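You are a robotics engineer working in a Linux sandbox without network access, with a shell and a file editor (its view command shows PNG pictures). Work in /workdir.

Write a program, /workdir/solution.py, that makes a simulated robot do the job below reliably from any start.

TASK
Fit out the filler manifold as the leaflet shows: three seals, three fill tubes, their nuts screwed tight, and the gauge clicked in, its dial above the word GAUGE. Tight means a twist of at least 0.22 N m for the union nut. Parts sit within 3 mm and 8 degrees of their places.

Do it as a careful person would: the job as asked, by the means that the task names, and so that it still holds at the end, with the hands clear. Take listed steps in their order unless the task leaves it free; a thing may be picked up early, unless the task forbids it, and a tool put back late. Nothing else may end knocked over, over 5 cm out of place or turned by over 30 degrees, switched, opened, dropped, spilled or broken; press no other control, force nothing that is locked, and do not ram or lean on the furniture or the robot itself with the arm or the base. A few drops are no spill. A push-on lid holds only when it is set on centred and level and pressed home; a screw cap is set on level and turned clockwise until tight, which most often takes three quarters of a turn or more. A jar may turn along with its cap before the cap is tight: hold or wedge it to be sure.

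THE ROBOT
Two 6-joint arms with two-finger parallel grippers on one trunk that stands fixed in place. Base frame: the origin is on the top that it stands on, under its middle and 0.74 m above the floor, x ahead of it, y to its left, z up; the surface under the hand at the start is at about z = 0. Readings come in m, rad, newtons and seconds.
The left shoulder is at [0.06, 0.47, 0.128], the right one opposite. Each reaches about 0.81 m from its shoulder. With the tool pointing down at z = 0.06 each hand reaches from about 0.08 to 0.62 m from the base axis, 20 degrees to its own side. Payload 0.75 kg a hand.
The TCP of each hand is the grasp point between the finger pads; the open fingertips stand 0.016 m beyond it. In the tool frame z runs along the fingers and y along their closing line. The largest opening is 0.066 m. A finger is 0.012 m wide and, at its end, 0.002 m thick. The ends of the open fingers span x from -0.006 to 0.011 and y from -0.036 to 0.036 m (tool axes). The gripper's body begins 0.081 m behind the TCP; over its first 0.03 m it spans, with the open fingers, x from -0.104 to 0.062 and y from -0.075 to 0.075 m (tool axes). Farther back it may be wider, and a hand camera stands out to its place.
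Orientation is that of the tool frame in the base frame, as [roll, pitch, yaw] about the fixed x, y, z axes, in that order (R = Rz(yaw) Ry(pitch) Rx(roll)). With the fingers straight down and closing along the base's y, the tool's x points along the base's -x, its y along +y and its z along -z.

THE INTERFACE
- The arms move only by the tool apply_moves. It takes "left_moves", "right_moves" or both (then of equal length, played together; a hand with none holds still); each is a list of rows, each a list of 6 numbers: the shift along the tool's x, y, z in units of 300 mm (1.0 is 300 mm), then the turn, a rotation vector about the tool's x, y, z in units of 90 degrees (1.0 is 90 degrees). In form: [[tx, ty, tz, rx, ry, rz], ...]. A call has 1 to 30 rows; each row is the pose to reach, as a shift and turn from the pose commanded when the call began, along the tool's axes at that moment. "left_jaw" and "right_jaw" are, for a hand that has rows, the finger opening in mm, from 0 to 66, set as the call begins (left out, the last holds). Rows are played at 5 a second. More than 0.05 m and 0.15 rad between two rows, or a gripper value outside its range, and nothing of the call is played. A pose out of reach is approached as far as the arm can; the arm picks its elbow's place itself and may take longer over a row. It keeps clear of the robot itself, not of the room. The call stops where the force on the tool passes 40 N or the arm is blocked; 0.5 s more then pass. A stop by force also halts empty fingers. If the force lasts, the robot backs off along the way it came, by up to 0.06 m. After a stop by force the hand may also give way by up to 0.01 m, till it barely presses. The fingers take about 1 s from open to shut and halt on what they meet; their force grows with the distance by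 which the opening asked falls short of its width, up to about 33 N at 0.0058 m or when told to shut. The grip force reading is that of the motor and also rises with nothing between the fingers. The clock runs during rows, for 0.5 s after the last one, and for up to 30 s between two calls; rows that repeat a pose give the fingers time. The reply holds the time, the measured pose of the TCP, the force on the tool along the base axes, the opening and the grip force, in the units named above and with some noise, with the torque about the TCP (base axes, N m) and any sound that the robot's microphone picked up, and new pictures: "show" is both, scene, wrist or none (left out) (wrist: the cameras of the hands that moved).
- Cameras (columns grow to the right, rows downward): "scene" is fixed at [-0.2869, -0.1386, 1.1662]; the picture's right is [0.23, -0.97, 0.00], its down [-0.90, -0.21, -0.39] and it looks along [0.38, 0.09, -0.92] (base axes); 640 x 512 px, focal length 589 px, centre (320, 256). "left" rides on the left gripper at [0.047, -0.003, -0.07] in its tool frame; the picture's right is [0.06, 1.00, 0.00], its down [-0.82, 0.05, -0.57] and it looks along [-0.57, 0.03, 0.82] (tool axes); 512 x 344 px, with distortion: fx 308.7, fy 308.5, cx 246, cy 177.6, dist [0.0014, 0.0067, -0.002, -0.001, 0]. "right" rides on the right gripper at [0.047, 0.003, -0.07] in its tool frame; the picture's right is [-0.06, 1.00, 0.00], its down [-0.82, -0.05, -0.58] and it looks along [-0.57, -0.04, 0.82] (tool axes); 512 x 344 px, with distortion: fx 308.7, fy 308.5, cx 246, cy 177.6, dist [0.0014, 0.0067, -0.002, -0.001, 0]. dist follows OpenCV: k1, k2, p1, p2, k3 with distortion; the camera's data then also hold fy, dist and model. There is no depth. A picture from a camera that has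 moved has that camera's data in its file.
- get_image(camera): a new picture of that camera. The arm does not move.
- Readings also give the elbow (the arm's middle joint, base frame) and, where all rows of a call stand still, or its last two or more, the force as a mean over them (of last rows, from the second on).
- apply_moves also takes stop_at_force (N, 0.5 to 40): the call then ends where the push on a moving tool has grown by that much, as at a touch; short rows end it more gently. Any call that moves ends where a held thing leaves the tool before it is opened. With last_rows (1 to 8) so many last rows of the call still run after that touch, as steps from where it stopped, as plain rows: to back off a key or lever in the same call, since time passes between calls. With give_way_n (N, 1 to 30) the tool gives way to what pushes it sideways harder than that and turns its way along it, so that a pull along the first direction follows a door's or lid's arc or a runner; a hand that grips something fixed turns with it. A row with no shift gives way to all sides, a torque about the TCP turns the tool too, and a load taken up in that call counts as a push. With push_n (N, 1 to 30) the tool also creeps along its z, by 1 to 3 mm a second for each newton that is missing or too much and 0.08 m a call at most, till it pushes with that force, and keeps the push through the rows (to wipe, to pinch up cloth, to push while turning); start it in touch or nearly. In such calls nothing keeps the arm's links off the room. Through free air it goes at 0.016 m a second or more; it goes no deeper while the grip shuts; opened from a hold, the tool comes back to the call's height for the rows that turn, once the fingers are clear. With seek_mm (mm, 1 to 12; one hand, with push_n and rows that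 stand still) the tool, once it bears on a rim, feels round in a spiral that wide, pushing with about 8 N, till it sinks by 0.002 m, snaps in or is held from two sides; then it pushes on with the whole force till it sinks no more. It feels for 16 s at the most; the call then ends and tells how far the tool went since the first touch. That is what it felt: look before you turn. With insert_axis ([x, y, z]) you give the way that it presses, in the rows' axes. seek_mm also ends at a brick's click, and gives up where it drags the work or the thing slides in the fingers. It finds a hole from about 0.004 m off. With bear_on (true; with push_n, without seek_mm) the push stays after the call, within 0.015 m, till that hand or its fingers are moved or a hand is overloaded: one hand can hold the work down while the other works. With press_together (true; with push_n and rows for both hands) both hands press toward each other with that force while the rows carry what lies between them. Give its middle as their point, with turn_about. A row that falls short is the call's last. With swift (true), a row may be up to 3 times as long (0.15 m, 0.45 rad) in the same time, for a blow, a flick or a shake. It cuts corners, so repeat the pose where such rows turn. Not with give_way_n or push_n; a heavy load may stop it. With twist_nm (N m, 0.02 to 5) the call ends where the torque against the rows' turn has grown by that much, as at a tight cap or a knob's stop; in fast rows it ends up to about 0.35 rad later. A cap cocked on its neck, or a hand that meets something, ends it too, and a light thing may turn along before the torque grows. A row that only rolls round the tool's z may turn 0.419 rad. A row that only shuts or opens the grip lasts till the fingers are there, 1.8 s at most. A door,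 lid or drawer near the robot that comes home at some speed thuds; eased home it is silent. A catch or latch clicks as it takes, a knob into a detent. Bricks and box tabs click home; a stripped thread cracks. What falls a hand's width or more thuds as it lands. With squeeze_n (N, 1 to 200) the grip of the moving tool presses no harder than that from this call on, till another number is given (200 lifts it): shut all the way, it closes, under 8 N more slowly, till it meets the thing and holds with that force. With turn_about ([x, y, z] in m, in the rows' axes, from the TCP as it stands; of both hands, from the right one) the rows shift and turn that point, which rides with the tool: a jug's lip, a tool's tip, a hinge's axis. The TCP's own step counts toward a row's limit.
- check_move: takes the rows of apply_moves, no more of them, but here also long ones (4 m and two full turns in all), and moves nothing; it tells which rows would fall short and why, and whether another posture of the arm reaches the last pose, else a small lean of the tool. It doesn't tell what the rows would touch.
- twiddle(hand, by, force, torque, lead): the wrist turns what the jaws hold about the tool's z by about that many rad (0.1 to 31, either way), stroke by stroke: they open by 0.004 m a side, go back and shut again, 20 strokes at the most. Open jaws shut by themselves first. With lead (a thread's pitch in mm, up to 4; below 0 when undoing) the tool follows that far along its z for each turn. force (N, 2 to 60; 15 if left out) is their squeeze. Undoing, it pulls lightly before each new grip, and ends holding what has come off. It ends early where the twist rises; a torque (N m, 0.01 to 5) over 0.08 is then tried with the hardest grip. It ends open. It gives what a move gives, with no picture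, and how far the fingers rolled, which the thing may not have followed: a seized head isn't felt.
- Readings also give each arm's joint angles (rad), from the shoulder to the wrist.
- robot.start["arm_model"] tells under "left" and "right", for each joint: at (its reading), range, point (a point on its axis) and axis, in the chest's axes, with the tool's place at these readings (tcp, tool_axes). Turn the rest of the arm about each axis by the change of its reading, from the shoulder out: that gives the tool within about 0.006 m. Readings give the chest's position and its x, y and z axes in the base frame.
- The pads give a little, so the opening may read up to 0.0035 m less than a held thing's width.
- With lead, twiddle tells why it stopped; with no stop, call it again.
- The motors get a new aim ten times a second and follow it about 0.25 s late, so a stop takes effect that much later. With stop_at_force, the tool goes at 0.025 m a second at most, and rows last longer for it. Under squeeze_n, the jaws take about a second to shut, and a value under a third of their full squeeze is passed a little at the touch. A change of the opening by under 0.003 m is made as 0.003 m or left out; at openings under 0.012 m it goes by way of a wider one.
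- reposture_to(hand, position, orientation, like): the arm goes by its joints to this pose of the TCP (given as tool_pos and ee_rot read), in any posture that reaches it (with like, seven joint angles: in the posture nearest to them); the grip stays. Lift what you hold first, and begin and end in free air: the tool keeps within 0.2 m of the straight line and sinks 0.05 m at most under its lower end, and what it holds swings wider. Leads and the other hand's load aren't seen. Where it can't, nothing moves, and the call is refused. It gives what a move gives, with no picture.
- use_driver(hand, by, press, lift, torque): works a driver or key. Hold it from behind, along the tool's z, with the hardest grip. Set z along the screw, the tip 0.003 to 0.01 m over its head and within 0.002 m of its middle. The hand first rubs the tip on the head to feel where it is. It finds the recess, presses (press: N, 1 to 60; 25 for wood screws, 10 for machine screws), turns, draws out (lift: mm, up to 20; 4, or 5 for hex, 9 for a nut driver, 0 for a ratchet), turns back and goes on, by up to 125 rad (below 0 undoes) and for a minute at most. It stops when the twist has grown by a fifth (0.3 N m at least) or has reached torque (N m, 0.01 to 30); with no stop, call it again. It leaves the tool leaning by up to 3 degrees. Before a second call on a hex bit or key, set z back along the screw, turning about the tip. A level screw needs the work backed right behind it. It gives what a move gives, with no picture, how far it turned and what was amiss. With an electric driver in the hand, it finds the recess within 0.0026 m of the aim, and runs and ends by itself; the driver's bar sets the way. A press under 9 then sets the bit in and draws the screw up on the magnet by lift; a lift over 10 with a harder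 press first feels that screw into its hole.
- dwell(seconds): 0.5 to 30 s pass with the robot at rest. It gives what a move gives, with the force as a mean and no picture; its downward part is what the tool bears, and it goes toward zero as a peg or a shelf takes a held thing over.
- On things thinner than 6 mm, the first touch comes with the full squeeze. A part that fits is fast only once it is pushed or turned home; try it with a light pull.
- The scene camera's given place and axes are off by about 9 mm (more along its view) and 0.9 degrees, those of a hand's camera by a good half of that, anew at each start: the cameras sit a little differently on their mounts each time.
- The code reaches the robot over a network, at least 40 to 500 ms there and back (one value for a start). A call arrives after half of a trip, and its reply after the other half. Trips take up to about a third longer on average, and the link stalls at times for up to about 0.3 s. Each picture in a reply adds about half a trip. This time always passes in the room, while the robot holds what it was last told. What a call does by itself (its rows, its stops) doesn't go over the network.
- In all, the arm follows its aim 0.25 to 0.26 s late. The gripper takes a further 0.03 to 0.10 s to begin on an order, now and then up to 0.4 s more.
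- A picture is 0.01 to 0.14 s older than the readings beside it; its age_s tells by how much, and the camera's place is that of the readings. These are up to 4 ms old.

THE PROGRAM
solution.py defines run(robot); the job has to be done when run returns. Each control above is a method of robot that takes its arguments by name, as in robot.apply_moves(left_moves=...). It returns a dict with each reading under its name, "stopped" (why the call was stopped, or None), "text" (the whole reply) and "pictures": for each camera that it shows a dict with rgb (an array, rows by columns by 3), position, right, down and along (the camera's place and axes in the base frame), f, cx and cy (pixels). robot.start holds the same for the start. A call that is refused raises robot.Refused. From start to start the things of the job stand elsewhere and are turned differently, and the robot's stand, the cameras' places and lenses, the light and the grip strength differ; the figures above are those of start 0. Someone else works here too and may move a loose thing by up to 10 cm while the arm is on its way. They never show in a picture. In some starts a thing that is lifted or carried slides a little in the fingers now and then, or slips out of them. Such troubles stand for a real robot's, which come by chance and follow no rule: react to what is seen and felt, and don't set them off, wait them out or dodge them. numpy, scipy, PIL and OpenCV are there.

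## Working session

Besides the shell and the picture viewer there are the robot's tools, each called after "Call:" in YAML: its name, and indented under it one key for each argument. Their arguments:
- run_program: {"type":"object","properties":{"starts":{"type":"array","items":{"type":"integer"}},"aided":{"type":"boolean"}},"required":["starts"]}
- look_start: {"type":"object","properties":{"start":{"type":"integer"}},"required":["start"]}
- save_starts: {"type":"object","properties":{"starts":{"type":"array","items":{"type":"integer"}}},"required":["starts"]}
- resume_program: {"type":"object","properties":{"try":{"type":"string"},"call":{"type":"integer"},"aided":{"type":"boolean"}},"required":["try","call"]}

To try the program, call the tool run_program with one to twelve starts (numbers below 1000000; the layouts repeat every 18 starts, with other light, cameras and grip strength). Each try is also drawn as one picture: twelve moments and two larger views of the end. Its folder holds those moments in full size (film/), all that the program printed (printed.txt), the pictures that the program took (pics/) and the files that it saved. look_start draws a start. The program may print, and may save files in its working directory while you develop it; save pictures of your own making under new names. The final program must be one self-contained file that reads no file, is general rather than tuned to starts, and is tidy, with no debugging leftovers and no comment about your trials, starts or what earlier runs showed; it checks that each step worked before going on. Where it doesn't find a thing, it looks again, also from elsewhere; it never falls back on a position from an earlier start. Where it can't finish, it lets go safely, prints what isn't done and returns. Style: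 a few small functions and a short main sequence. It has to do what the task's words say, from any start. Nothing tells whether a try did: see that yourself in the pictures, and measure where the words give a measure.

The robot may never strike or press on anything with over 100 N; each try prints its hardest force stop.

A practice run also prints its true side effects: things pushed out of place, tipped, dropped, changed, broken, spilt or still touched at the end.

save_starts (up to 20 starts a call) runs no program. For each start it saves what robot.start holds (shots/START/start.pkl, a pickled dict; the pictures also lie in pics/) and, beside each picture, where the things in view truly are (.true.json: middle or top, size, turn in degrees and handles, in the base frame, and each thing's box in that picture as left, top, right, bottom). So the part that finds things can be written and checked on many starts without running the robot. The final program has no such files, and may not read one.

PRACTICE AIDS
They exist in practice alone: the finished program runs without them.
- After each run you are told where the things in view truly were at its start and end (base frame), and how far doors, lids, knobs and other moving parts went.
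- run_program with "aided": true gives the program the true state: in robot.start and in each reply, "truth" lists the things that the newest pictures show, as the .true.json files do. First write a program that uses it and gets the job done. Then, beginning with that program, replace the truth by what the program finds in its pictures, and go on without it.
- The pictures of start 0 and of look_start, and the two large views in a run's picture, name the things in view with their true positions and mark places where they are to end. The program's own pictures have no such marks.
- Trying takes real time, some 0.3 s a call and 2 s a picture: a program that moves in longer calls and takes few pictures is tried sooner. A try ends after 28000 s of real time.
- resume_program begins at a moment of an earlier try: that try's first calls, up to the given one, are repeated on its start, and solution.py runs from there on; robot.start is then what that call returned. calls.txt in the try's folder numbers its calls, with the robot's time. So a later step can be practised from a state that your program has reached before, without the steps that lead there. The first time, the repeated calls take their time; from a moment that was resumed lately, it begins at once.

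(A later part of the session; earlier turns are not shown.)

```bash
cd /workdir && cat src/f_survey.py src/c_vision.py
```

```text
# ---------------------------------------------------------------- finding things

NEEDED = ((SEAL, 3), (TUBE, 3), (NUT, 3), (GAUGE, 1))


def find_fixture(model, views, known):
    """The pose of a fixture that agrees best with all the pictures together, or None."""
    views = [view.without(known) for view in views]
    guesses = np.array([T for view in views for T in search(view, model, 0.62, 12)])
    if not len(guesses):
        return None
    scores, fits = np.array([view.agreement(model.marks, guesses).mean(-1) for view in views]), []
    votes = (np.maximum(scores - 0.5, 0) ** 4).sum(0)
    for _ in range(min(6, len(guesses))):
        best = np.argmax(votes)
        votes[norm(guesses[:, :3, 3] - guesses[best, :3, 3]) < 0.012] *= 0.1
        good = [(views[i], model.edges) for i in np.argsort(-scores[:, best])[:6] if scores[i, best] > 0.55]
        T, share, covariance = fit_edges(good, guesses[best], [0.012, 0.012, MM, 1e-4, 1e-4, 0.04], (8, 4, 2.5), wide=True)
        score = max(view.agreement(model.marks, T).mean() for view, _ in good)
        note('fixture', model.name, len(good), share, score, to_twist(T) / MM, np.sqrt(np.diag(covariance))[:2] / MM)
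        if share > 0.7 and score > 0.6 and covariance[0, 0] + covariance[1, 1] < (3 * MM) ** 2:
            fits.append((share * score, T))
    return max(fits, key=lambda fit: fit[0])[1] if fits else None


def find_parts(model, view, fixtures, least):
    """Poses of the parts that this picture shows lying on the bench as the model does."""
    found, spread = [], np.array(model.spread) * [1, 1, 0.5, 0.1, 0.1, 1]
    for guess in search(view, model, 0.68, 6):
        if in_sight(view.camera[:3, 3], apply(guess, model.marks[2:4, :3]), fixtures).all():
            T, share = fit_part([view], model, guess, spread, (5, 3, 2.5), wide=len(model.yaws) > 1)
            if share > least and view.agreement(model.marks, T).mean() > 0.68:
                found.append(T)
    return found


def missing(station):
    return [model for model, needed in NEEDED if sum(part.model is model for part in station.parts) < needed]


def note_parts(station, view):
    """Adds the loose parts that a picture shows and that are not known yet; after a loss they may lie in any way."""
    view = view.without([solid for part in station.parts if part.seat for solid in part.solids()])
    fallen = [(model, lie) for model in missing(station) for lie in LIES[model.name] if station.lost is not None]
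    for model, lie in fallen or [(model, model) for model in (SEAL, NUT, GAUGE)]:
        for T in find_parts(lie, view, station.fixtures, 0.5 if fallen else 0.6):
            if distance(middle(model, T), [solid for part in station.parts for solid in part.solids()]) > 0.008:
                station.parts.append(Part(model, T, doubtful=bool(fallen)))


def views_round(station, place, count=3):
    """Close views of a place from sides as different as can be reached."""
    choices = [(arm, viewpoints(arm, station.solids(arm, other_arm=False), [place], (0.19, 0.25), FULL_TURN[::4], DEG * np.array([-10, 10, 30, 50]), 0.015))
               for arm in station.arms]
    arm, q = max(choices, key=lambda choice: len(choice[1]))
    eyes = (arm.tool(q) @ arm.eye)[:, :3, 3]
    clear = in_sight(place + 0.01 * Z, eyes, station.fixtures + ROBOT_SOLIDS[1:2])
    q, sides = q[clear], (eyes[clear] - place) / norm(eyes[clear] - place)[:, None]
    worth, views = -np.abs(sides[:, 2] - 0.8), []
    station.take_turn(arm)
    for _ in range(min(count, len(q))):
        best = np.argmax(worth)
        worth -= np.exp(-(norm(sides - sides[best]) / 0.6) ** 2)
        views.append(station.look(arm, q[best], jaw=OPEN))
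    return views


def best_lie(model, views, place):
    """The pose near a place that explains the views best, level or leaning, and how well it does."""
    fits = [(0, None)]
    for lie in LIES[model.name]:
        guesses = [T for view in views for T in search(view, lie, 0.5, 4) if norm(middle(model, T) - place) < 0.03]
        guesses.sort(key=lambda T: -sum(view.agreement(lie.marks, T).mean() for view in views))
        turned = [pose(middle(model, T) * [2, 2, 0]) @ flat_pose(0, 0, np.pi) @ T for T in guesses[:1] if len(lie.yaws) > 1]
        for guess, lean in itertools.product(guesses[:2] + turned, (0.01, 0.2)):
            T = fit_part(views, lie, guess, [4 * MM, 4 * MM, MM + 0.02 * lean, lean, lean, 2 * lie.spread[5]], (8, 5, 3))[0]
            shares = [fit_part([view], lie, T, [0.7 * MM] * 3 + [0.005] * 3, (3, 2.5), wide=False)[1] for view in views]
            agreed = np.mean([view.agreement(lie.marks, T).mean() for view in views])
            fits.append((0.75 * np.mean(shares) + 0.25 * agreed - 0.1 * lean, T))
            note('  lie', lie.rest[2, :3].round(1), lean, np.round(shares, 2), agreed, middle(model, T) / MM, T[:3, 2])
    return max(fits, key=lambda fit: fit[0])


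def examine(station, part):
    """Tells from several sides how a part lies; one that is not there is forgotten."""
    score, T = best_lie(part.model, views_round(station, part.middle()), part.middle())
    note('examined', part.model.name, score, None if T is None else (middle(part.model, T) / MM, T[:3, 2]), true_of(part))
    station.parts.remove(part)
    if score > 0.58 and distance(middle(part.model, T), [solid for other in station.parts for solid in other.solids()]) > 0:
        station.parts.append(Part(part.model, T))


def sweep(station, views, near=None, count=16):
    """Yields new views of the bench, each of what has been seen least so far."""
    cells = apply(station.manifold, grid(np.arange(-0.27, 0.33, 0.025), np.arange(-0.55, 0.5, 0.025), [0.01]))
    hiding = placed(station.manifold, MANIFOLD_SOLIDS) + ROBOT_SOLIDS[1:]
    cells = cells[distance(cells, hiding) > 0.005]
    worth = np.ones(len(cells)) if near is None else 0.03 + np.exp(-(norm((cells - near)[:, :2]) / 0.12) ** 2)

    def seen(view):
        close = view.shows(cells) & (norm(cells - view.camera[:3, 3]) < 0.52)
        close[close] = in_sight(view.camera[:3, 3], cells[close], hiding)
        return close

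    for _ in range(count):
        for view in views:
            worth[seen(view)] *= 0.3
        choices = []
        for arm in station.arms:
            targets = cells[RANDOM.choice(len(cells), 14, p=worth / worth.sum())]
            options = viewpoints(arm, station.solids(arm, other_arm=False), targets, (0.33, 0.42), FULL_TURN[::6], np.array([0, 25, 45]) * DEG)
            for q in RANDOM.permutation(options)[:40]:
                gain = worth @ seen(View(arm.pictures[0], arm.tool(q) @ arm.eye, finger_outlines(arm.eye, OPEN)))
                choices.append((gain / (1 + 0.12 * norm(q - arm.q)) * (1 if arm is station.busy else 0.75), arm, q))
        _, arm, q = max(choices, key=lambda choice: choice[0])
        station.take_turn(arm)
        views = [station.look(arm, q, jaw=OPEN)]
        yield views[0]


def find_fixtures(station, views):
    """Finds the leaflet, the rack and the stand, and from then on plans round them."""
    found, known = {}, placed(station.manifold, MANIFOLD_SOLIDS + [WALL])
    for view in sweep(station, list(views)):
        views.append(view)
        for model in (LEAFLET, RACK, STAND):
            if model.name not in found and search(view.without(known), model, 0.64, 1):
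                T = find_fixture(model, views[-14:], known)
                if T is not None:
                    found[model.name], known = T, known + placed(T, model.solids)
        note('survey', list(found))
        if len(found) == 3:
            station.fixtures, station.rack, station.stand = known, found[RACK.name], found[STAND.name]
            return
    raise Trouble('the leaflet, the tube rack or the gauge stand was not found')


def find_loose_parts(station, views=(), count=16):
    """Searches the bench until all loose parts are known, first where one was last lost."""
    for view in views:
        note_parts(station, view)
    more = sweep(station, views, station.lost, count)
    while True:
        for part in [part for part in station.parts if part.doubtful]:
            examine(station, part)
        if not missing(station) or (view := next(more, None)) is None:
            return
        note_parts(station, view)
        note('parts', [part.model.name for part in station.parts])


def survey(station):
    views = [View(picture, arm.tool(q) @ arm.eye, finger_outlines(arm.eye, OPEN))
             for arm in station.arms for picture, (q, _, _) in zip(arm.pictures, arm.sightings)]
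    find_fixtures(station, views)
    station.parts = [Part(TUBE, T, Seat(T @ SPINS, 0.045, 0.065, (RACK.edges, station.rack))) for T in station.rack @ pose(RACK_HOLES)]
    find_loose_parts(station, views)


# ---------------------------------------------------------------- pictures and models

# Channels in which edges are sought (ANY: a step of any colour, either way), and kinds of surface for a model's marks.
RED, GREY, BLUISH, YELLOWISH, BACKDROP, ANY = range(6)
TABLE, LIGHT, DARK, BLUE, BRASS, PALE, PLAIN = range(7)

FINGER_OUTLINE = MM * np.array([(15.3, 17.8, -20), (8.7, 0, 15.9), (-1.5, -0.15, 15.3), (-14.6, 3.55, -20.15)])
SCATTER = np.pad(RANDOM.normal(size=(2500, 6)), ((1, 0), (0, 1)))


def camera_pose(picture):
    axes = Rotation.from_matrix(np.array([picture['right'], picture['down'], picture['along']]).T)
    return pose(picture['position'], axes.as_matrix())


def finger_outlines(eye, width):
    """The part of a hand picture that each finger hides, as corners in the camera's frame."""
    c, a, b, d = FINGER_OUTLINE + Y * width / 2
    outline = np.array([b, a, c, c + 0.2 * Y, 2 * d - b + 0.2 * Y, 2 * d - b])
    return [apply(inv(eye), outline * [1, side, 1]) for side in (1, -1)]


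def ramp(value, low, high):
    return np.clip((value - low) / (high - low), 0, 1)


def sample(image, pixels):
    shape, flat = pixels.shape[:-1], pixels.reshape(-1, 2).astype(np.float32)
    padded = np.pad(flat, ((0, -len(flat) % 256 + 256), (0, 0))).reshape(-1, 256, 2)
    values = cv2.remap(image, padded, None, cv2.INTER_LINEAR, borderMode=cv2.BORDER_CONSTANT)
    return values.reshape((-1,) + image.shape[2:])[:len(flat)].reshape(shape + image.shape[2:])


class View:
    """A picture with its camera's pose; what the fingers hide is masked."""

    def __init__(self, picture, camera, hidden=()):
        self.picture, self.camera, self.hidden = picture, camera, list(hidden)
        free = np.pad(np.ones(np.array(picture['rgb'].shape[:2]) - 4, np.uint8), 2)
        for outline in hidden:
            corners = outline[:, :2] / outline[:, 2:] * picture['f'] + [picture['cx'], picture['cy']]
            cv2.fillPoly(free, [np.int32(corners.clip(-30000, 30000))], 0)
        self.free = cv2.erode(free, np.ones((5, 5)))

    @functools.lru_cache(8)
    def layers(self):
        """The channels in which edges are sought, and how likely each kind of surface is."""
        r, g, b = np.moveaxis(cv2.GaussianBlur(self.picture['rgb'].astype(np.float32), (0, 0), 0.6), -1, 0)
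        grey, teal = (r + g + b) / 3, (g + b) / 2 - r
        blue = ramp((b - g) / (grey + 12), 0.15, 0.28) * ramp((b - g) / np.maximum(b - r, 5), 0.33, 0.48)
        brass, tint = ramp((r - b) / (grey + 12), 0.3, 0.55), teal / (grey + 12) * (1 - blue)
        bench = (tint > 0.15) & (grey > 40)
        typical, level = (np.median(tint[bench]), np.percentile(grey[bench], 60)) if bench.sum() > 2000 else (0.33, 75)
        table, shade = ramp(tint, 0.35 * float(typical), 0.75 * float(typical)), grey / float(level)
        plain = 1 - np.maximum.reduce([table, blue, brass])
        dark = np.maximum(plain * ramp(shade, 1.25, 0.95), ramp(shade, 0.65, 0.45))
        return ([r, grey, b - g, r - b, np.maximum(2 * teal, grey - 0.8 * float(level)), np.dstack([r, g, b])],
                [table * ramp(shade, 0.35, 0.55), plain * ramp(shade, 1.15, 1.5), dark, blue, brass, plain * ramp(shade, 0.8, 1.15),
                 np.maximum(plain, dark)])

    def without(self, solids):
        """The same view with known solids masked too."""
        outlines = []
        for frame, size in solids:
            corners = grid(*[np.linspace(-1, 1, 7)] * 3) * (size[:3] + [size[3], size[3], 0])
            corners = apply(inv(self.camera) @ frame, corners)
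            corners = corners[corners[:, 2] > 0.02]
            if len(corners):
                outlines.append(corners[cv2.convexHull(np.float32(corners[:, :2] / corners[:, 2:]), returnPoints=False)[:, 0]])
        return View(self.picture, self.camera, self.hidden + outlines)

    def pixels(self, points):
        local = (points - self.camera[:3, 3]) @ self.camera[:3, :3]
        x, y = np.moveaxis(np.clip(local[..., :2] / np.maximum(local[..., 2:], 1e-4), -2, 2), -1, 0)
        k1, k2, p1, p2, k3 = self.picture.get('dist', np.zeros(5))
        r2 = x * x + y * y
        gain = 1 + r2 * (k1 + r2 * (k2 + r2 * k3))
        u, v = x * gain + 2 * p1 * x * y + p2 * (r2 + 2 * x * x), y * gain + p1 * (r2 + 2 * y * y) + 2 * p2 * x * y
        f = self.picture['f']
        return np.stack([f * u + self.picture['cx'], self.picture.get('fy', f) * v + self.picture['cy']], -1)

    def eye_in(self, T):
        return (inv(T) @ self.camera)[:3, 3]

    def shows(self, points):
        return sample(self.free, self.pixels(points)) > 0

    def agreement(self, marks, T):
        """For each pose and mark: whether the picture shows that kind of surface there; hidden is 0.4."""
        pixels = self.pixels(apply(T, marks[:, :3]))
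        value = np.zeros(pixels.shape[:-1], np.float32)
        for kind in np.unique(marks[:, 3]).astype(int):
            value[..., marks[:, 3] == kind] = sample(self.layers()[1][kind], pixels[..., marks[:, 3] == kind, :])
        return np.where(sample(self.free, pixels) > 0, value, 0.4)

    def edge_pixels(self, edges, T):
        points = apply(T, edges[:, :3])
        pixels = self.pixels(points)
        along = self.pixels(points + 1e-4 * edges[:, 3:6] @ T[:3, :3].T) - pixels
        along /= norm(along)[:, None] + 1e-12
        return pixels, np.c_[along[:, 1], -along[:, 0]]

    def seek_edges(self, edges, T, reach):
        """For each edge point: the nearest strong step across it, its normal, and whether it is in view and found."""
        pixels, normals = self.edge_pixels(edges, T)
        steps = np.arange(-reach - 1, reach + 1.01, 0.5)
        slope = np.zeros((len(edges), len(steps) - 2), np.float32)
        for channel in np.unique(edges[:, 6]).astype(int):
            rows = edges[:, 6] == channel
            across, along = pixels[rows, None] + steps[:, None] * normals[rows, None], normals[rows, None, ::-1] * [1, -1]
            profile = sum(sample(self.layers()[0][channel], across + k * along) for k in (-1, 0, 1)) / 3
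            rise = profile[:, 2:] - profile[:, :-2]
            slope[rows] = np.abs(rise).max(-1) if channel == ANY else rise
        steps = steps[1:-1]
        peaks = np.where((slope[:, 1:-1] >= slope[:, 2:]) & (slope[:, 1:-1] > slope[:, :-2]), slope[:, 1:-1], 0)
        i, k = np.arange(len(edges)), np.argmax(peaks * np.exp(-0.5 * (steps[1:-1] / reach) ** 2), axis=1)
        a, b, c = slope[i, k], slope[i, k + 1], slope[i, k + 2]
        offset = steps[k + 1] + np.clip(0.25 * (a - c) / np.minimum(a - 2 * b + c, -1e-3), -0.5, 0.5)
        found = pixels + offset[:, None] * normals
        shown = sample(self.free, pixels) > 0
        return found, normals, shown, shown & (peaks[i, k] > 4) & (sample(self.free, found) > 0)


def line_edge(a, b, channel, count):
    """Edge points (place, direction, channel) from a to b in mm; the channel is higher on their left."""
    a, b = np.array(a) * MM, np.array(b) * MM
    share = (np.arange(count)[:, None] + 0.7) / (count + 0.4)
    return np.c_[a + share * (b - a), np.tile((b - a) / norm(b - a), (count, 1)), np.full(count, channel)]


def outline_edge(corners, channel, counts):
    ends = zip(corners, np.roll(corners, -1, 0), itertools.cycle(counts))
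    return np.vstack([line_edge(a, b, channel, count) for a, b, count in ends])


def level_outline(xs, ys, z, channel, counts):
    return outline_edge([(xs[0], ys[0], z), (xs[1], ys[0], z), (xs[1], ys[1], z), (xs[0], ys[1], z)], channel, counts)


def circle(centre, radius, count):
    angle = (np.arange(count) + 0.5) * 2 * np.pi / count
    return (np.array(centre) + radius * np.c_[np.cos(angle), np.sin(angle), 0 * angle]) * MM


def ring_edge(centre, radius, channel, count, hole=False):
    along = np.cross(Z, circle((0, 0, 0), 1 / MM, count))
    return np.c_[circle(centre, radius, count), -along if hole else along, np.full(count, channel)]


def silhouette(points, eye, channel, count, dark=False):
    """Edge points round the outline that a convex body shows to the eye."""
    facing = Rotation.align_vectors([Z], [points.mean(0) - eye])[0].apply(points - eye)
    hull = cv2.convexHull(np.float32(facing[:, :2] / facing[:, 2:]), clockwise=not dark, returnPoints=False)[:, 0]
    sides = points[np.roll(hull, -1)] - points[hull]
    lengths = norm(facing[np.roll(hull, -1), :2] - facing[hull, :2])
    spots = np.interp((np.arange(count) + 0.5) / count * lengths.sum(), np.r_[0, np.cumsum(lengths)], np.arange(len(hull) + 1))
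    side = spots.astype(int)
    return np.c_[points[hull[side]] + (spots - side)[:, None] * sides[side], sides[side] / norm(sides[side])[:, None], np.full(count, channel)]


def lathe(*rings):
    """Points on a round body from (radius, height) pairs in mm."""
    return np.vstack([circle((0, 0, z), radius, 48) for radius, z in rings])


def near_side(edges, eye):
    return edges[((eye - edges[:, :3]) * edges[:, :3])[:, :2].sum(1) > 0]


def marks(kind, points):
    points = np.reshape(points, (-1, 3))
    return np.c_[points, np.full(len(points), kind)]


def fit_edges(sights, T, spread, reaches=(6, 4, 2.5), pivot=np.eye(4), wide=False):
    """Refines a pose on (view, edge model) pairs; spread is how unsure its six parts are, at a pivot on the model.

    With wide, it begins from the best of many trial poses. A seventh unknown takes up how far bright things bloom.
    Returns the pose, the share of the edge points in view that it explains, and its covariance.
    """
    def moved(x):
        return T @ pivot @ from_twist(x[..., :6] * spread) @ inv(pivot)

    def residuals(x):
        return np.concatenate([((view.pixels(apply(moved(x), edges[:, :3])) - found) * normals).sum(-1)
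                               + 0.3 * x[..., 6:] * (edges[:, 6] != ANY) for view, edges, found, normals in matches], -1)

    x, spread = np.zeros(7), np.array(spread, float)
    for scale in (1.5, 0.4) if wide else ():
        trials = x + scale * SCATTER
        support = sum(edge_support(view, model(view.eye_in(moved(x))), moved(x), moved(trials)) for view, model in sights)
        x = trials[np.argmax(support * (1 - 0.008 * norm(trials) ** 2))]
    for reach in reaches:
        matches, in_view, now = [], 0, moved(x)
        for view, model in sights:
            edges = model(view.eye_in(now))
            found, normals, shown, good = view.seek_edges(edges, now, reach)
            matches.append((view, edges[good], found[good], normals[good]))
            in_view += shown.sum()
        for _ in range(4):
            trials = residuals(x + 1e-3 * np.eye(8, 7, -1))
            error, slopes = trials[0], (trials[1:] - trials[0]) / 1e-3
            weights = 1 / (error ** 2 + (reach / 5) ** 2)
            information = (slopes * weights) @ slopes.T + np.eye(7)
            x = x - np.linalg.solve(information, (slopes * weights) @ error + x)
    share = np.sum(np.abs(residuals(x)) < 0.9) / max(in_view, 12)
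    return moved(x), share, inv(information)[:6, :6] * np.outer(spread, spread)


def edge_support(view, edges, T, trials):
    """How much edge the picture shows along the model's edges at each trial pose near T."""
    normals, total = view.edge_pixels(edges, T)[1], 0
    for channel in np.unique(edges[:, 6]).astype(int):
        image = np.log(np.maximum(view.layers()[0][RED if channel == ANY else channel], 0) + 20)
        image = cv2.GaussianBlur(image, (0, 0), 2)
        slopes = np.dstack([cv2.Sobel(image, -1, 1, 0), cv2.Sobel(image, -1, 0, 1)]) * view.free[..., None] / 8
        rows = edges[:, 6] == channel
        steps = (sample(slopes, view.pixels(apply(trials, edges[rows, :3]))) * normals[rows]).sum(-1)
        total += np.clip(np.abs(steps) if channel == ANY else steps, 0, 0.04).sum(-1)
    return total


def search(view, model, least, count):
    """Distinct poses on the bench at which a model's marks agree with the picture, best first; its first marks weed out most."""
    anchor = apply(model.rest, model.marks[:1, :3])[0]
    spots = grid(np.arange(-0.25, 0.7, model.step), np.arange(-0.75, 0.7, model.step), [anchor[2]])
    spots = spots[sample(view.layers()[1][int(model.marks[0, 3])] * view.free, view.pixels(spots)) > 0.6]
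    turns = flat_pose(0, 0, np.array(model.yaws, float)) @ pose(-anchor) @ model.rest
    poses = (pose(spots[::len(spots) * len(turns) // 600000 + 1])[:, None] @ turns).reshape(-1, 4, 4)
    for used, keep in ((5, 8000), (12, 2000), (len(model.marks), 2000)):
        scores = view.agreement(model.marks[:used], poses).mean(-1)
        best = np.argsort(-scores)[:keep]
        poses, scores = poses[best], scores[best]
    poses, found = poses[scores > least], []
    while len(poses) and len(found) < count:
        found.append(poses[0])
        poses = poses[norm(poses[:, :3, 3] - poses[0, :3, 3]) > 0.02]
    return found
```

```bash
cd /workdir && cat src/b_arm.py && cat dev/show.py | head -80
```

```text
# ---------------------------------------------------------------- the arm

OPEN = 0.066

# Balls (x, y, z, radius) in the tool frame; a finger's y counts from its pad.
FINGER_BALLS = MM * np.array([
    (1, 1.5, 13, 3), (6.5, 1.5, 13, 3), (-1, 3, 4, 4.5), (7, 4, 4, 5), (-6, 6, -10, 7), (7, 8, -10, 8),
    (-11, 9, -28, 10), (11, 11, -28, 11), (-12, 12, -52, 14), (12, 12, -52, 14)])
HAND_BALLS = MM * np.array([
    (-80, 0, -113, 33), (0, -58, -90, 23), (0, 58, -90, 23), (52, 0, -84, 18), (0, -30, -90, 23), (0, 0, -90, 23),
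    (0, 30, -90, 23), (-45, 0, -125, 22), (0, 0, -125, 36), (0, 0, -160, 34), (0, 0, -200, 38)])
NO_BALLS = np.zeros((0, 4))

# How far a joint trails its command: by gravity (per N m), by friction, and by friction that grows with gravity.
SAG = MM * np.array([0, 2.5, 2.3, 13, 2, 0])
FRICTION = MM * np.array([2.2, 3.8, 8, 2.8, 3.5, 2.7])
LOADED_FRICTION = MM * np.array([0, 1.5, 0, 0, 0, 0])
STIFFNESS = np.array([70, 240, 210, 40, 80, 10])


class Arm:
    """One arm: its readings, its calibration, and moves that allow for the friction of its joints."""

    def __init__(self, robot, name):
        self.robot, self.name, self.side = robot, name, 1 if name == 'left' else -1
        self.errors = np.zeros(len(ERROR_SPREAD))
        self.sightings, self.pictures = [], []
        self.load, self.heard = NO_BALLS, ''
        self.read(robot.start)
        self.eye = inv(chain(self.q, self.side)[0]) @ camera_pose(robot.start['pictures'][name])
        self.forget_aim()

    def read(self, reply):
        axes = Rotation.from_euler('xyz', reply[self.name + '_ee_rot']).as_matrix()
        self.q = solve_chain(pose(reply[self.name + '_tool_pos'], axes), self.side)
        self.width = reply[self.name + '_grip_width']
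        self.reply = reply
        self.heard += str(reply.get('heard', ''))

    def lag(self, q, way):
        """Command minus reading of joints at q that last moved this way (from -1 to 1)."""
        torque = gravity_torque(q, self.side)
        return way * (FRICTION + LOADED_FRICTION * np.abs(torque)) - SAG * torque

    def forget_aim(self):
        """After a move of the robot's own, the command is known only from the readings."""
        self.aim = self.q + self.lag(self.q, 0)

    def tool(self, q=None):
        return true_pose(self.q if q is None else q, self.side, self.errors)

    def joints(self, T):
        """The readings at which the tool truly has these poses."""
        q = solve_chain(inv(foot_error(self.side, self.errors)) @ T @ inv(from_twist(self.errors[16:])), self.side)
        q = q - joint_errors(q - self.errors[:6], self.side, self.errors)
        q[..., 5] = (q[..., 5] + np.pi) % (2 * np.pi) - np.pi
        return q

    def slack(self, q):
        """How far the nearest joint is from its limit."""
        both = np.stack([q, q + self.errors[:6]])
        return np.minimum(both - JOINT_LOW, JOINT_HIGH - both).min((0, -1))

    def solids(self):
        _, points, _ = chain(self.q + self.errors[:6], self.side)
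        return [rod(points[1] / MM, points[2] / MM, 50), rod(points[2] / MM, points[4] / MM, 50),
                *placed(self.tool(), [box((-104, 70), (-80, 80), (-240, 16))])]

    def clearance(self, q, solids, width=None, load=None):
        """The least gap between the arm, with what it holds, and the solids or the arm itself."""
        finger = FINGER_BALLS + [0, (self.width if width is None else width) / 2, 0, 0]
        balls = np.vstack([HAND_BALLS, finger, finger * [1, -1, 1, 1], self.load if load is None else load])
        points = apply(foot_error(self.side, self.errors), chain(q + self.errors[:6], self.side)[1])
        hand = apply(self.tool(q), balls[:, :3])
        share = np.array([0, 0.2, 0.4, 0.6, 0.8])[:, None]
        elbow = points[..., 2:3, :]
        links = np.concatenate([elbow + share * (points[..., 4:5, :] - elbow),
                                elbow + share[1:3] * (points[..., 1:2, :] - elbow)], -2)
        radii = np.array([0.05, 0.04, 0.035, 0.035, 0.032, 0.045, 0.045])
        own = norm(hand[..., :4, None, :] - links[..., None, :, :]) - balls[:4, 3:] - radii
        gaps = distance(np.concatenate([hand, links[..., :6, :]], -2), solids) - np.r_[balls[:, 3], radii[:6]]
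        return np.minimum(gaps.min(-1), own.min((-1, -2)) + 0.01)

    def send(self, aims, jaw=None, **options):
        """Plays commanded joint angles, one row each."""
        if jaw is not None:
            options[self.name + '_jaw'] = float(jaw / MM)
        for first in range(0, len(aims), 20):
            part = aims[first:first + 20]
            steps = inv(chain(self.aim, self.side)[0]) @ chain(part, self.side)[0]
            rows = to_twist(steps) / np.repeat([0.3, np.pi / 2], 3)
            shown = options if first + 20 >= len(aims) else {**options, 'show': 'none'}
            self.read(self.robot.apply_moves(**{self.name + '_moves': rows.tolist()}, **shown))
            self.aim = part[-1]
            if self.reply['stopped'] or np.abs(self.aim - self.q).max() > 0.2:
                self.aim = self.q
                raise Trouble(f"the {self.name} arm was held up: {self.reply['stopped'] or 'out of reach'}")
            if 'out of reach' in self.reply['text']:
                self.forget_aim()

    def follow(self, path, rest=1, push=None, point=0 * X, **options):
        """Moves through joint readings; each joint's command leads by the lag that it has to overcome.

        With push, the move may end in touch, and the point that rides with the tool bears down with that force.
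        """
        steps = np.diff(np.vstack([self.q, path]), axis=0)
        aims = path + self.lag(path, np.clip(steps * len(path) / (2 * MM), -1, 1))
        aims -= (push or 0) * self.jacobian(point)[2] / STIFFNESS
        self.send(np.vstack([aims] + [aims[-1]] * rest), **options)
        if push is None:
            self.aim = self.aim - 0.5 * np.clip(path[-1] - self.q, -0.012, 0.012)

    def jacobian(self, point):
        _, points, axes = chain(self.q + self.errors[:6], self.side)
        return np.hstack([np.cross(axes, apply(self.tool(), point[None]) - points), axes]).T

    def nudge(self, goal, point=0 * X, **options):
        """A fine move of a point that rides with the tool; it spares the elbow, and gives up some tilt for that."""
        weights = np.array([1, 1, 0.5, 0.04, 0.04, 0.02])
        wanted = weights * np.r_[-self.miss(goal, point), turn_of(goal @ inv(self.tool()))]
        slopes = weights[:, None] * self.jacobian(point)
        damping = np.array([0.02, 0.02, 0.02 if np.abs(self.joints(goal) - self.q)[2] > 0.018 else 1, 0.04, 0.02, 0.02])
        step = np.linalg.solve(slopes.T @ slopes + np.diag(damping ** 2), slopes.T @ wanted)
        self.follow((self.q + step)[None], point=point, **options)

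    def hold(self, rows, **options):
        self.send(np.tile(self.aim, (rows, 1)), **options)

    def line(self, start, goal, step):
        """Joint readings along the straight way between two tool poses."""
        shift, turn = goal[:3, 3] - start[:3, 3], turn_of(goal @ inv(start))
        count = int(max(norm(shift) / step, norm(turn) / (4 * step))) + 1
        share = np.arange(1, count + 1)[:, None] / count
        return self.joints(pose(start[:3, 3] + share * shift, rot(share * turn) @ start[:3, :3]))

    def glide(self, goal, step=0.012, **options):
        path = self.line(self.tool(), goal, step)
        if self.slack(path).min() < -0.035:
            raise Trouble(f'the {self.name} arm cannot reach there')
        self.follow(path, **options)

    def miss(self, goal, point=0 * X):
        """Where a point that rides with the tool is, less where it would be with the tool at the goal."""
        return (self.tool() - goal)[:3] @ np.r_[point, 1]

    def settle(self, goal, point=0 * X, within=0.5 * MM, tries=8):
        for k in range(tries):
            self.nudge(goal, point)
            if norm(self.miss(goal, point) * [1, 1, 0.3]) < within:
                break
        note('settle', k + 1, self.miss(goal, point) / MM)
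        if norm(self.miss(goal, point)) > 5 * MM:
            raise Trouble(f'the {self.name} arm fell short')

    def travel(self, goal, solids, step=0.035, **options):
        """Goes to joint readings by a way that keeps clear of the solids."""
        corners = find_way(self, goal, solids)
        path = []
        for a, b in zip(corners, corners[1:]):
            tools = chain(np.linspace(a, b, 21), self.side)[0]
            moves = to_twist(inv(tools[:-1]) @ tools[1:])
            rows = 20 * max(norm(moves[:, :3]).max() / step, norm(moves[:, 3:]).max() / 0.115)
            path.extend(np.linspace(a, b, int(max(rows, np.abs(b - a).max() / 0.15)) + 2)[1:])
            path.append(b)
        self.follow(np.array(path[:-1]), **options)

    def view(self):
        return View(self.reply['pictures'][self.name], self.tool() @ self.eye, finger_outlines(self.eye, self.width))


def find_way(arm, goal, solids, margin=0.022):
    """Corners of a free way in joint space: a lazy search through random postures."""
    ends = np.array([arm.q, goal])
    room = arm.clearance(ends, solids) - 0.002

    def free(a, b):
        q = np.linspace(a, b, int(norm((b - a) * weights) / 0.012) + 3)
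        wanted = (room + 0.12 * norm((q[:, None] - ends) * weights)).min(1)
        return np.all(arm.clearance(q, solids) > np.minimum(wanted, margin))

    weights = np.array([0.5, 0.5, 0.4, 0.2, 0.2, 0.1])
    if free(*ends):
        return ends
    anchors = np.vstack([ends, ends * [1, 0, 0, 0, 0, 1] + [0, -0.7, 1.9, 0, 1.3, 0]])
    for spread in (0.2, 0.35, 0.6):
        nodes = RANDOM.dirichlet([0.4, 0.4, 0.2, 0.2], 500) @ anchors + RANDOM.normal(0, spread, (500, 6)) * RANDOM.random((500, 1))
        nodes = np.vstack([ends, nodes[(arm.slack(nodes) > 0) & (arm.clearance(nodes, solids) > margin)][:120]])
        cost = norm((nodes[:, None] - nodes) * weights) + 0.03
        checked = {}
        for _ in range(500):
            after = dijkstra(cost, indices=1, return_predecessors=True)[1]
            if after[0] < 0:
                break
            way = [0]
            while way[-1] != 1:
                way.append(after[way[-1]])
            for a, b in zip(way, way[1:]):
                if not checked.get((a, b)) and not checked.setdefault((a, b), free(nodes[a], nodes[b])):
                    cost[a, b] = cost[b, a] = 0
                    break
            else:
                return nodes[way]
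    raise Trouble(f'the {arm.name} arm has no free way')


import sys; sys.path.insert(0,'dev')
from lib import *
from mont import mont
def overlay(view, sets, scale=1, text='', crop=None):
    im=cv2.resize(view.picture['rgb'][:,:,::-1],None,fx=scale,fy=scale,interpolation=cv2.INTER_CUBIC)
    for P,col in sets:
        for u in (view.pixels(P) if P.shape[-1]==3 else P):
            if np.all(np.abs(u)<3000): cv2.circle(im,tuple(np.round(((u+.5)*scale-.5)*16).astype(int)),14,col,-1,cv2.LINE_AA,4)
    if crop is not None:
        c,h=crop; u=np.int32(view.pixels(np.array(c))*scale); h=int(h*scale); im=np.pad(im,((h,h),(h,h),(0,0))); u=np.clip(u,0,np.array(im.shape[1::-1])-2*h); im=im[u[1]:u[1]+2*h,u[0]:u[0]+2*h]
    im=im[::-1,::-1].copy(); cv2.putText(im,str(text),(5,15),0,0.5,(0,255,255),1); return im
def stream(f):
    out=[]
    with open(f,'rb') as h:
        while True:
            try: out.append(pickle.load(h))
            except EOFError: return out
def views(run):
    V={}
    for n,name,pic,q,w,eye,err,cam in stream(run+'/views.pkl'):
        v=View(pic,cam,finger_outlines(eye,w)); v.name,v.q,v.w,v.eye,v.err,v.n=name,q,w,eye,err,n; V[n]=v
    return V
R_,G_,B_,Y_=(0,0,255),(0,255,0),(255,100,0),(0,255,255)
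```

```bash
cd /workdir && sed -n 1,60p src/a_space.py && grep -n "^def \|^class " src/a_space.py src/e_calib.py
```

```text
"""Fits out the filler manifold: three seals, three fill tubes, three union nuts and the gauge.

Each arm calibrates itself on the manifold with its hand camera. Things are found by matching models
to those pictures, and paths are planned round them. Lengths are in m and angles in rad, in the base
frame; the tables of part dimensions are in mm.
"""
import collections
import contextlib
import functools
import itertools

import cv2
import numpy as np
from scipy.optimize import least_squares
from scipy.sparse.csgraph import dijkstra
from scipy.spatial.transform import Rotation

MM = 1e-3
DEG = np.pi / 180
X, Y, Z = np.eye(3)
RANDOM = np.random.default_rng(0)


class Trouble(Exception):
    """A step did not work."""


# ---------------------------------------------------------------- poses and solids

def rot(vector):
    vector = np.asarray(vector, float)
    return Rotation.from_rotvec(vector.reshape(-1, 3)).as_matrix().reshape(vector.shape + (3,))


def turn_of(T):
    return Rotation.from_matrix(T[..., :3, :3].reshape(-1, 3, 3)).as_rotvec().reshape(T.shape[:-2] + (3,))


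def pose(place=(0, 0, 0), axes=np.eye(3)):
    place = np.asarray(place, float)
    T = np.zeros(np.broadcast_shapes(place.shape[:-1], axes.shape[:-2]) + (4, 4))
    T[..., :3, :3], T[..., :3, 3], T[..., 3, 3] = axes, place, 1
    return T


def flat_pose(x, y, yaw=0.0):
    x, y, yaw = np.broadcast_arrays(x, y, yaw)
    return pose(np.stack([x, y, 0 * x], -1), rot(yaw[..., None] * Z))


def from_twist(twist):
    return pose(twist[..., :3], rot(twist[..., 3:]))


def to_twist(T):
    return np.concatenate([T[..., :3, 3], turn_of(T)], -1)


def inv(T):
    return np.linalg.inv(T)
src/a_space.py:24:class Trouble(Exception):
src/a_space.py:30:def rot(vector):
src/a_space.py:35:def turn_of(T):
src/a_space.py:39:def pose(place=(0, 0, 0), axes=np.eye(3)):
src/a_space.py:46:def flat_pose(x, y, yaw=0.0):
src/a_space.py:51:def from_twist(twist):
src/a_space.py:55:def to_twist(T):
src/a_space.py:59:def inv(T):
src/a_space.py:63:def apply(T, points):
src/a_space.py:67:def norm(vectors):
src/a_space.py:71:def grid(*axes):
src/a_space.py:75:def box(xs, ys, zs):
src/a_space.py:81:def rod(a, b, radius):
src/a_space.py:88:def placed(T, solids):
src/a_space.py:92:def distance(points, solids):
src/a_space.py:106:def in_sight(eye, points, solids):
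src/a_space.py:126:def shoulder(side):
src/a_space.py:130:def chain(q, side):
src/a_space.py:146:def solve_chain(T, side):
src/a_space.py:159:def gravity_torque(q, side):
src/a_space.py:168:def joint_errors(q, side, errors):
src/a_space.py:173:def foot_error(side, errors):
src/a_space.py:177:def true_pose(q, side, errors):
src/a_space.py:181:def tool_axes(yaw, pitch=0.0):
src/e_calib.py:3:class Station:
src/e_calib.py:35:def viewpoints(arm, solids, targets, ranges, yaws, pitches, margin=0.025):
src/e_calib.py:46:def calibrate_eye(arm):
src/e_calib.py:62:def solve_errors(station):
src/e_calib.py:82:def match_manifold(view, guess, span):
src/e_calib.py:96:def sight_manifold(station, arm, view):
src/e_calib.py:117:def find_manifold(station, arm):
src/e_calib.py:131:def error_slopes(arm, q):
src/e_calib.py:138:def calibrate(station, arm, wanted=11):
```

```bash
cd /workdir && cat dev/z7.py | head -40; cat dev/toss.py; grep -n "^\[1[5-7][0-9]\]" runs/035_start54/notes.txt | cut -c1-200 | head -30
```

```text
import sys,glob; sys.path.insert(0,'dev')
from show import *
import lib; lib.note=lambda *a:None
for run in sorted(glob.glob('runs/029_*')):
    st=restore(None,run+'/s4.ck')
    for a in st.arms: a.width=.066
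    o=[]
    tubes=[p for p in st.parts if p.model is TUBE]
    for p,t in zip(PORTS,tubes): t.pose=st.manifold@pose(p-.1265*Z)
    for p in PORTS:
        nut=Part(NUT,st.manifold@pose(p-MM*Z)); st.parts.append(nut)
        t=min(tubes,key=lambda t:norm(t.pose[:2,3]-nut.pose[:2,3]))
        o.append([np.round([free_roll(st,a,nut)[i] for i in (0,2)],1).tolist() for a in st.arms])
    print(run[-2:],st.manifold[:2,3].round(2),o)
def place(station, part, hold, lie):
    poses = station.manifold @ flat_pose(*RANDOM.uniform([-0.15, -0.34, -np.pi], [0.15, 0.2, np.pi], (500, 3)).T) @ lie.rest
    balls = MM * np.array(hold.balls)
    gaps = distance(apply(poses, balls[:, :3]), station.solids(station.left, part, False)[1:]) - balls[:, 3]
    poses = poses[gaps.min(1) > 0.035][:30]
    note('toss', part.model.name)
    return carry(station, [part], hold, Seat((poses[:, None] @ hold.spins[::18]).reshape(-1, 4, 4), 0, HOVER, None))[0]
SPOTS = []
def photos(station, c, n=7):
    for k in range(n):
        arm = station.right if c[1] < 0.05 else station.left
        station.take_turn(arm)
        q = viewpoints(arm, station.solids(arm), [c], [(0.15, 0.15, 0.17, 0.15, 0.33, 0.33, 0.42)[k]], FULL_TURN[::3], DEG * np.array([(0, 20, 40, -30, 0, 25, 45)[k]]), 0.012)
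        if len(q): station.look(arm, q[RANDOM.integers(len(q))], jaw=OPEN); note('PHOTO', c)
@harness
def run(robot):
    if RESUME:
        station, first = restore(robot, RESUME[0]), RESUME[1]
    else:
        station, first = Station(robot), 1; get_ready(station); EDGE = int(robot.start['pictures']['scene']['rgb'].sum()) % 2
        of = lambda m: [p for p in station.parts if p.model is m]
        n1, n2 = of(NUT)[:2]; N = LIES['nut']; g = of(GAUGE)[0]; gone = []
        socket = Seat((station.manifold @ pose(SOCKET - 0.0135 * Z) @ ON_ITS_PLUG)[None], 0.0135, HOVER, (manifold_edges, station.manifold))
        for job in (lambda: place(station, n1, NUT_HOLD, N[2]), lambda: place(station, place(station, n2, NUT_HOLD, N[2]), NUT_HOLD, N[1]),
                    lambda: place(station, of(SEAL)[0], SEAL_HOLD, LIES['seal'][1]), lambda: place(station, of(TUBE)[0], TUBE_HOLD, LIES['tube'][0]),
                    lambda: place(station, bring(station, [g], GAUGE_BY_RIM, stand_seat(station, g, socket))[0], *((GAUGE_BY_FACES, LIES['gauge'][2]) if EDGE else (GAUGE_BY_RIM, LIES['gauge'][1])))):
            try:
                gone.append(job())
                if gone[-1] is g: photos(station, g.middle())
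            except Trouble as t: note('TROUBLE toss', t); back_off(station)
        station.parts = [p for p in station.parts if p not in gone]; station.lost = station.manifold[:3, 3]
        checkpoint(station, 's1')
    for k, (name, step, *details) in list(enumerate(STEPS))[first:]:
        note('=====', name)
        try:
            attempt(station, step, *details)
        except Trouble as trouble:
            print('Not done:', name, trouble)
        checkpoint(station, 's%d' % (k + 1))
    for arm in station.arms:
        station.take_turn(arm)
127:[150]   sink [-0.004 -0.58   2.204] [-2.4, -0.9, 3.3]
128:[151]   sink [-0.245 -0.588  0.205] [-4.0, -0.2, 7.3]
129:[152]   sink [-0.438 -0.301  0.126] [-5.1, -1.2, 12.1]
130:[153]   sink [-0.592 -0.071  0.14 ] [-4.4, -1.1, 14.4]
131:[153] down [-0.592 -0.071  0.14 ]
132:[155] toss gauge
133:[155] plan gauge -1.0932 right pitch -50.301 [ 0.965  0.158  2.279 -0.7    1.538  2.234] [0.75  0.03  2.489 0.59  1.146 0.58 ]
134:[158] again gauge 0.9231 1 [-0.315 -0.361  1.338 -6.279 -1.78   0.941]
135:[159] again gauge 0.5714 1 [   0.838   -2.634    6.777 -172.806    3.673   -1.053]
136:[162] settle 2 [ 0.051  0.053 -0.372]
137:[163] shut 0.0492 [-0.046 -0.795 -0.168]
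138:[166] in hand [0.27, 0.59, 0.65] [-2.652  1.828  4.471 -3.736 72.706 11.495] w 0.0492 TRUE (array([  1.1,  -5.2, -11.4]), 90) 
139:[167] in hand [0.62, 0.66, 0.48] [ 0.146  0.105 -0.139 -6.42  36.658  3.842] w 0.0492 TRUE (array([  0.3,  -5.5, -10.4]), 86) 
140:[169] apply_moves TEXT ['stopped in row 2 (right hand): the force on the tool passed its limit at 42 N (the readings are from after the stop); the commanded pose is now the measured one'] stopped 
141:[169] carry trouble the right arm was held up: stopped in row 2 (right hand): the force on the tool passed its limit at 42 N (the readings are from after the stop); the commanded pose is now the m
142:[172] in hand [0.57, 0.64, 0.82] [  5.847   0.063 -10.918   4.318 -37.28  -12.883] w 0.0492 TRUE (array([-1.7, -2.3,  6. ]), 2) 
143:[173] in hand [0.84, 0.87, 0.84] [-0.03   0.049 -0.055 -0.83  -3.355 -1.964] w 0.0492 TRUE (array([-2. , -2.3,  6.4]), 1) 
144:[173] drift 0.0 [ 0.  0. -0.] [0.8  0.8  0.15]
145:[175] settle 1 [ 0.026  0.149 -0.906]
146:[176]   sink [ 0.408 -0.334 14.531] [-2.7, -2.2, 2.7]
147:[177]   sink [ 1.037 -0.992 14.274] [-3.5, -3.8, 12.7]
148:[178]   sink [ 1.108 -1.054 14.27 ] [-2.7, -3.5, 11.1]
149:[179]   sink [ 1.425 -1.442 14.248] [-3.0, -4.7, 14.4]
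150:[179] landed on the rim [0. 0. 0.]
```

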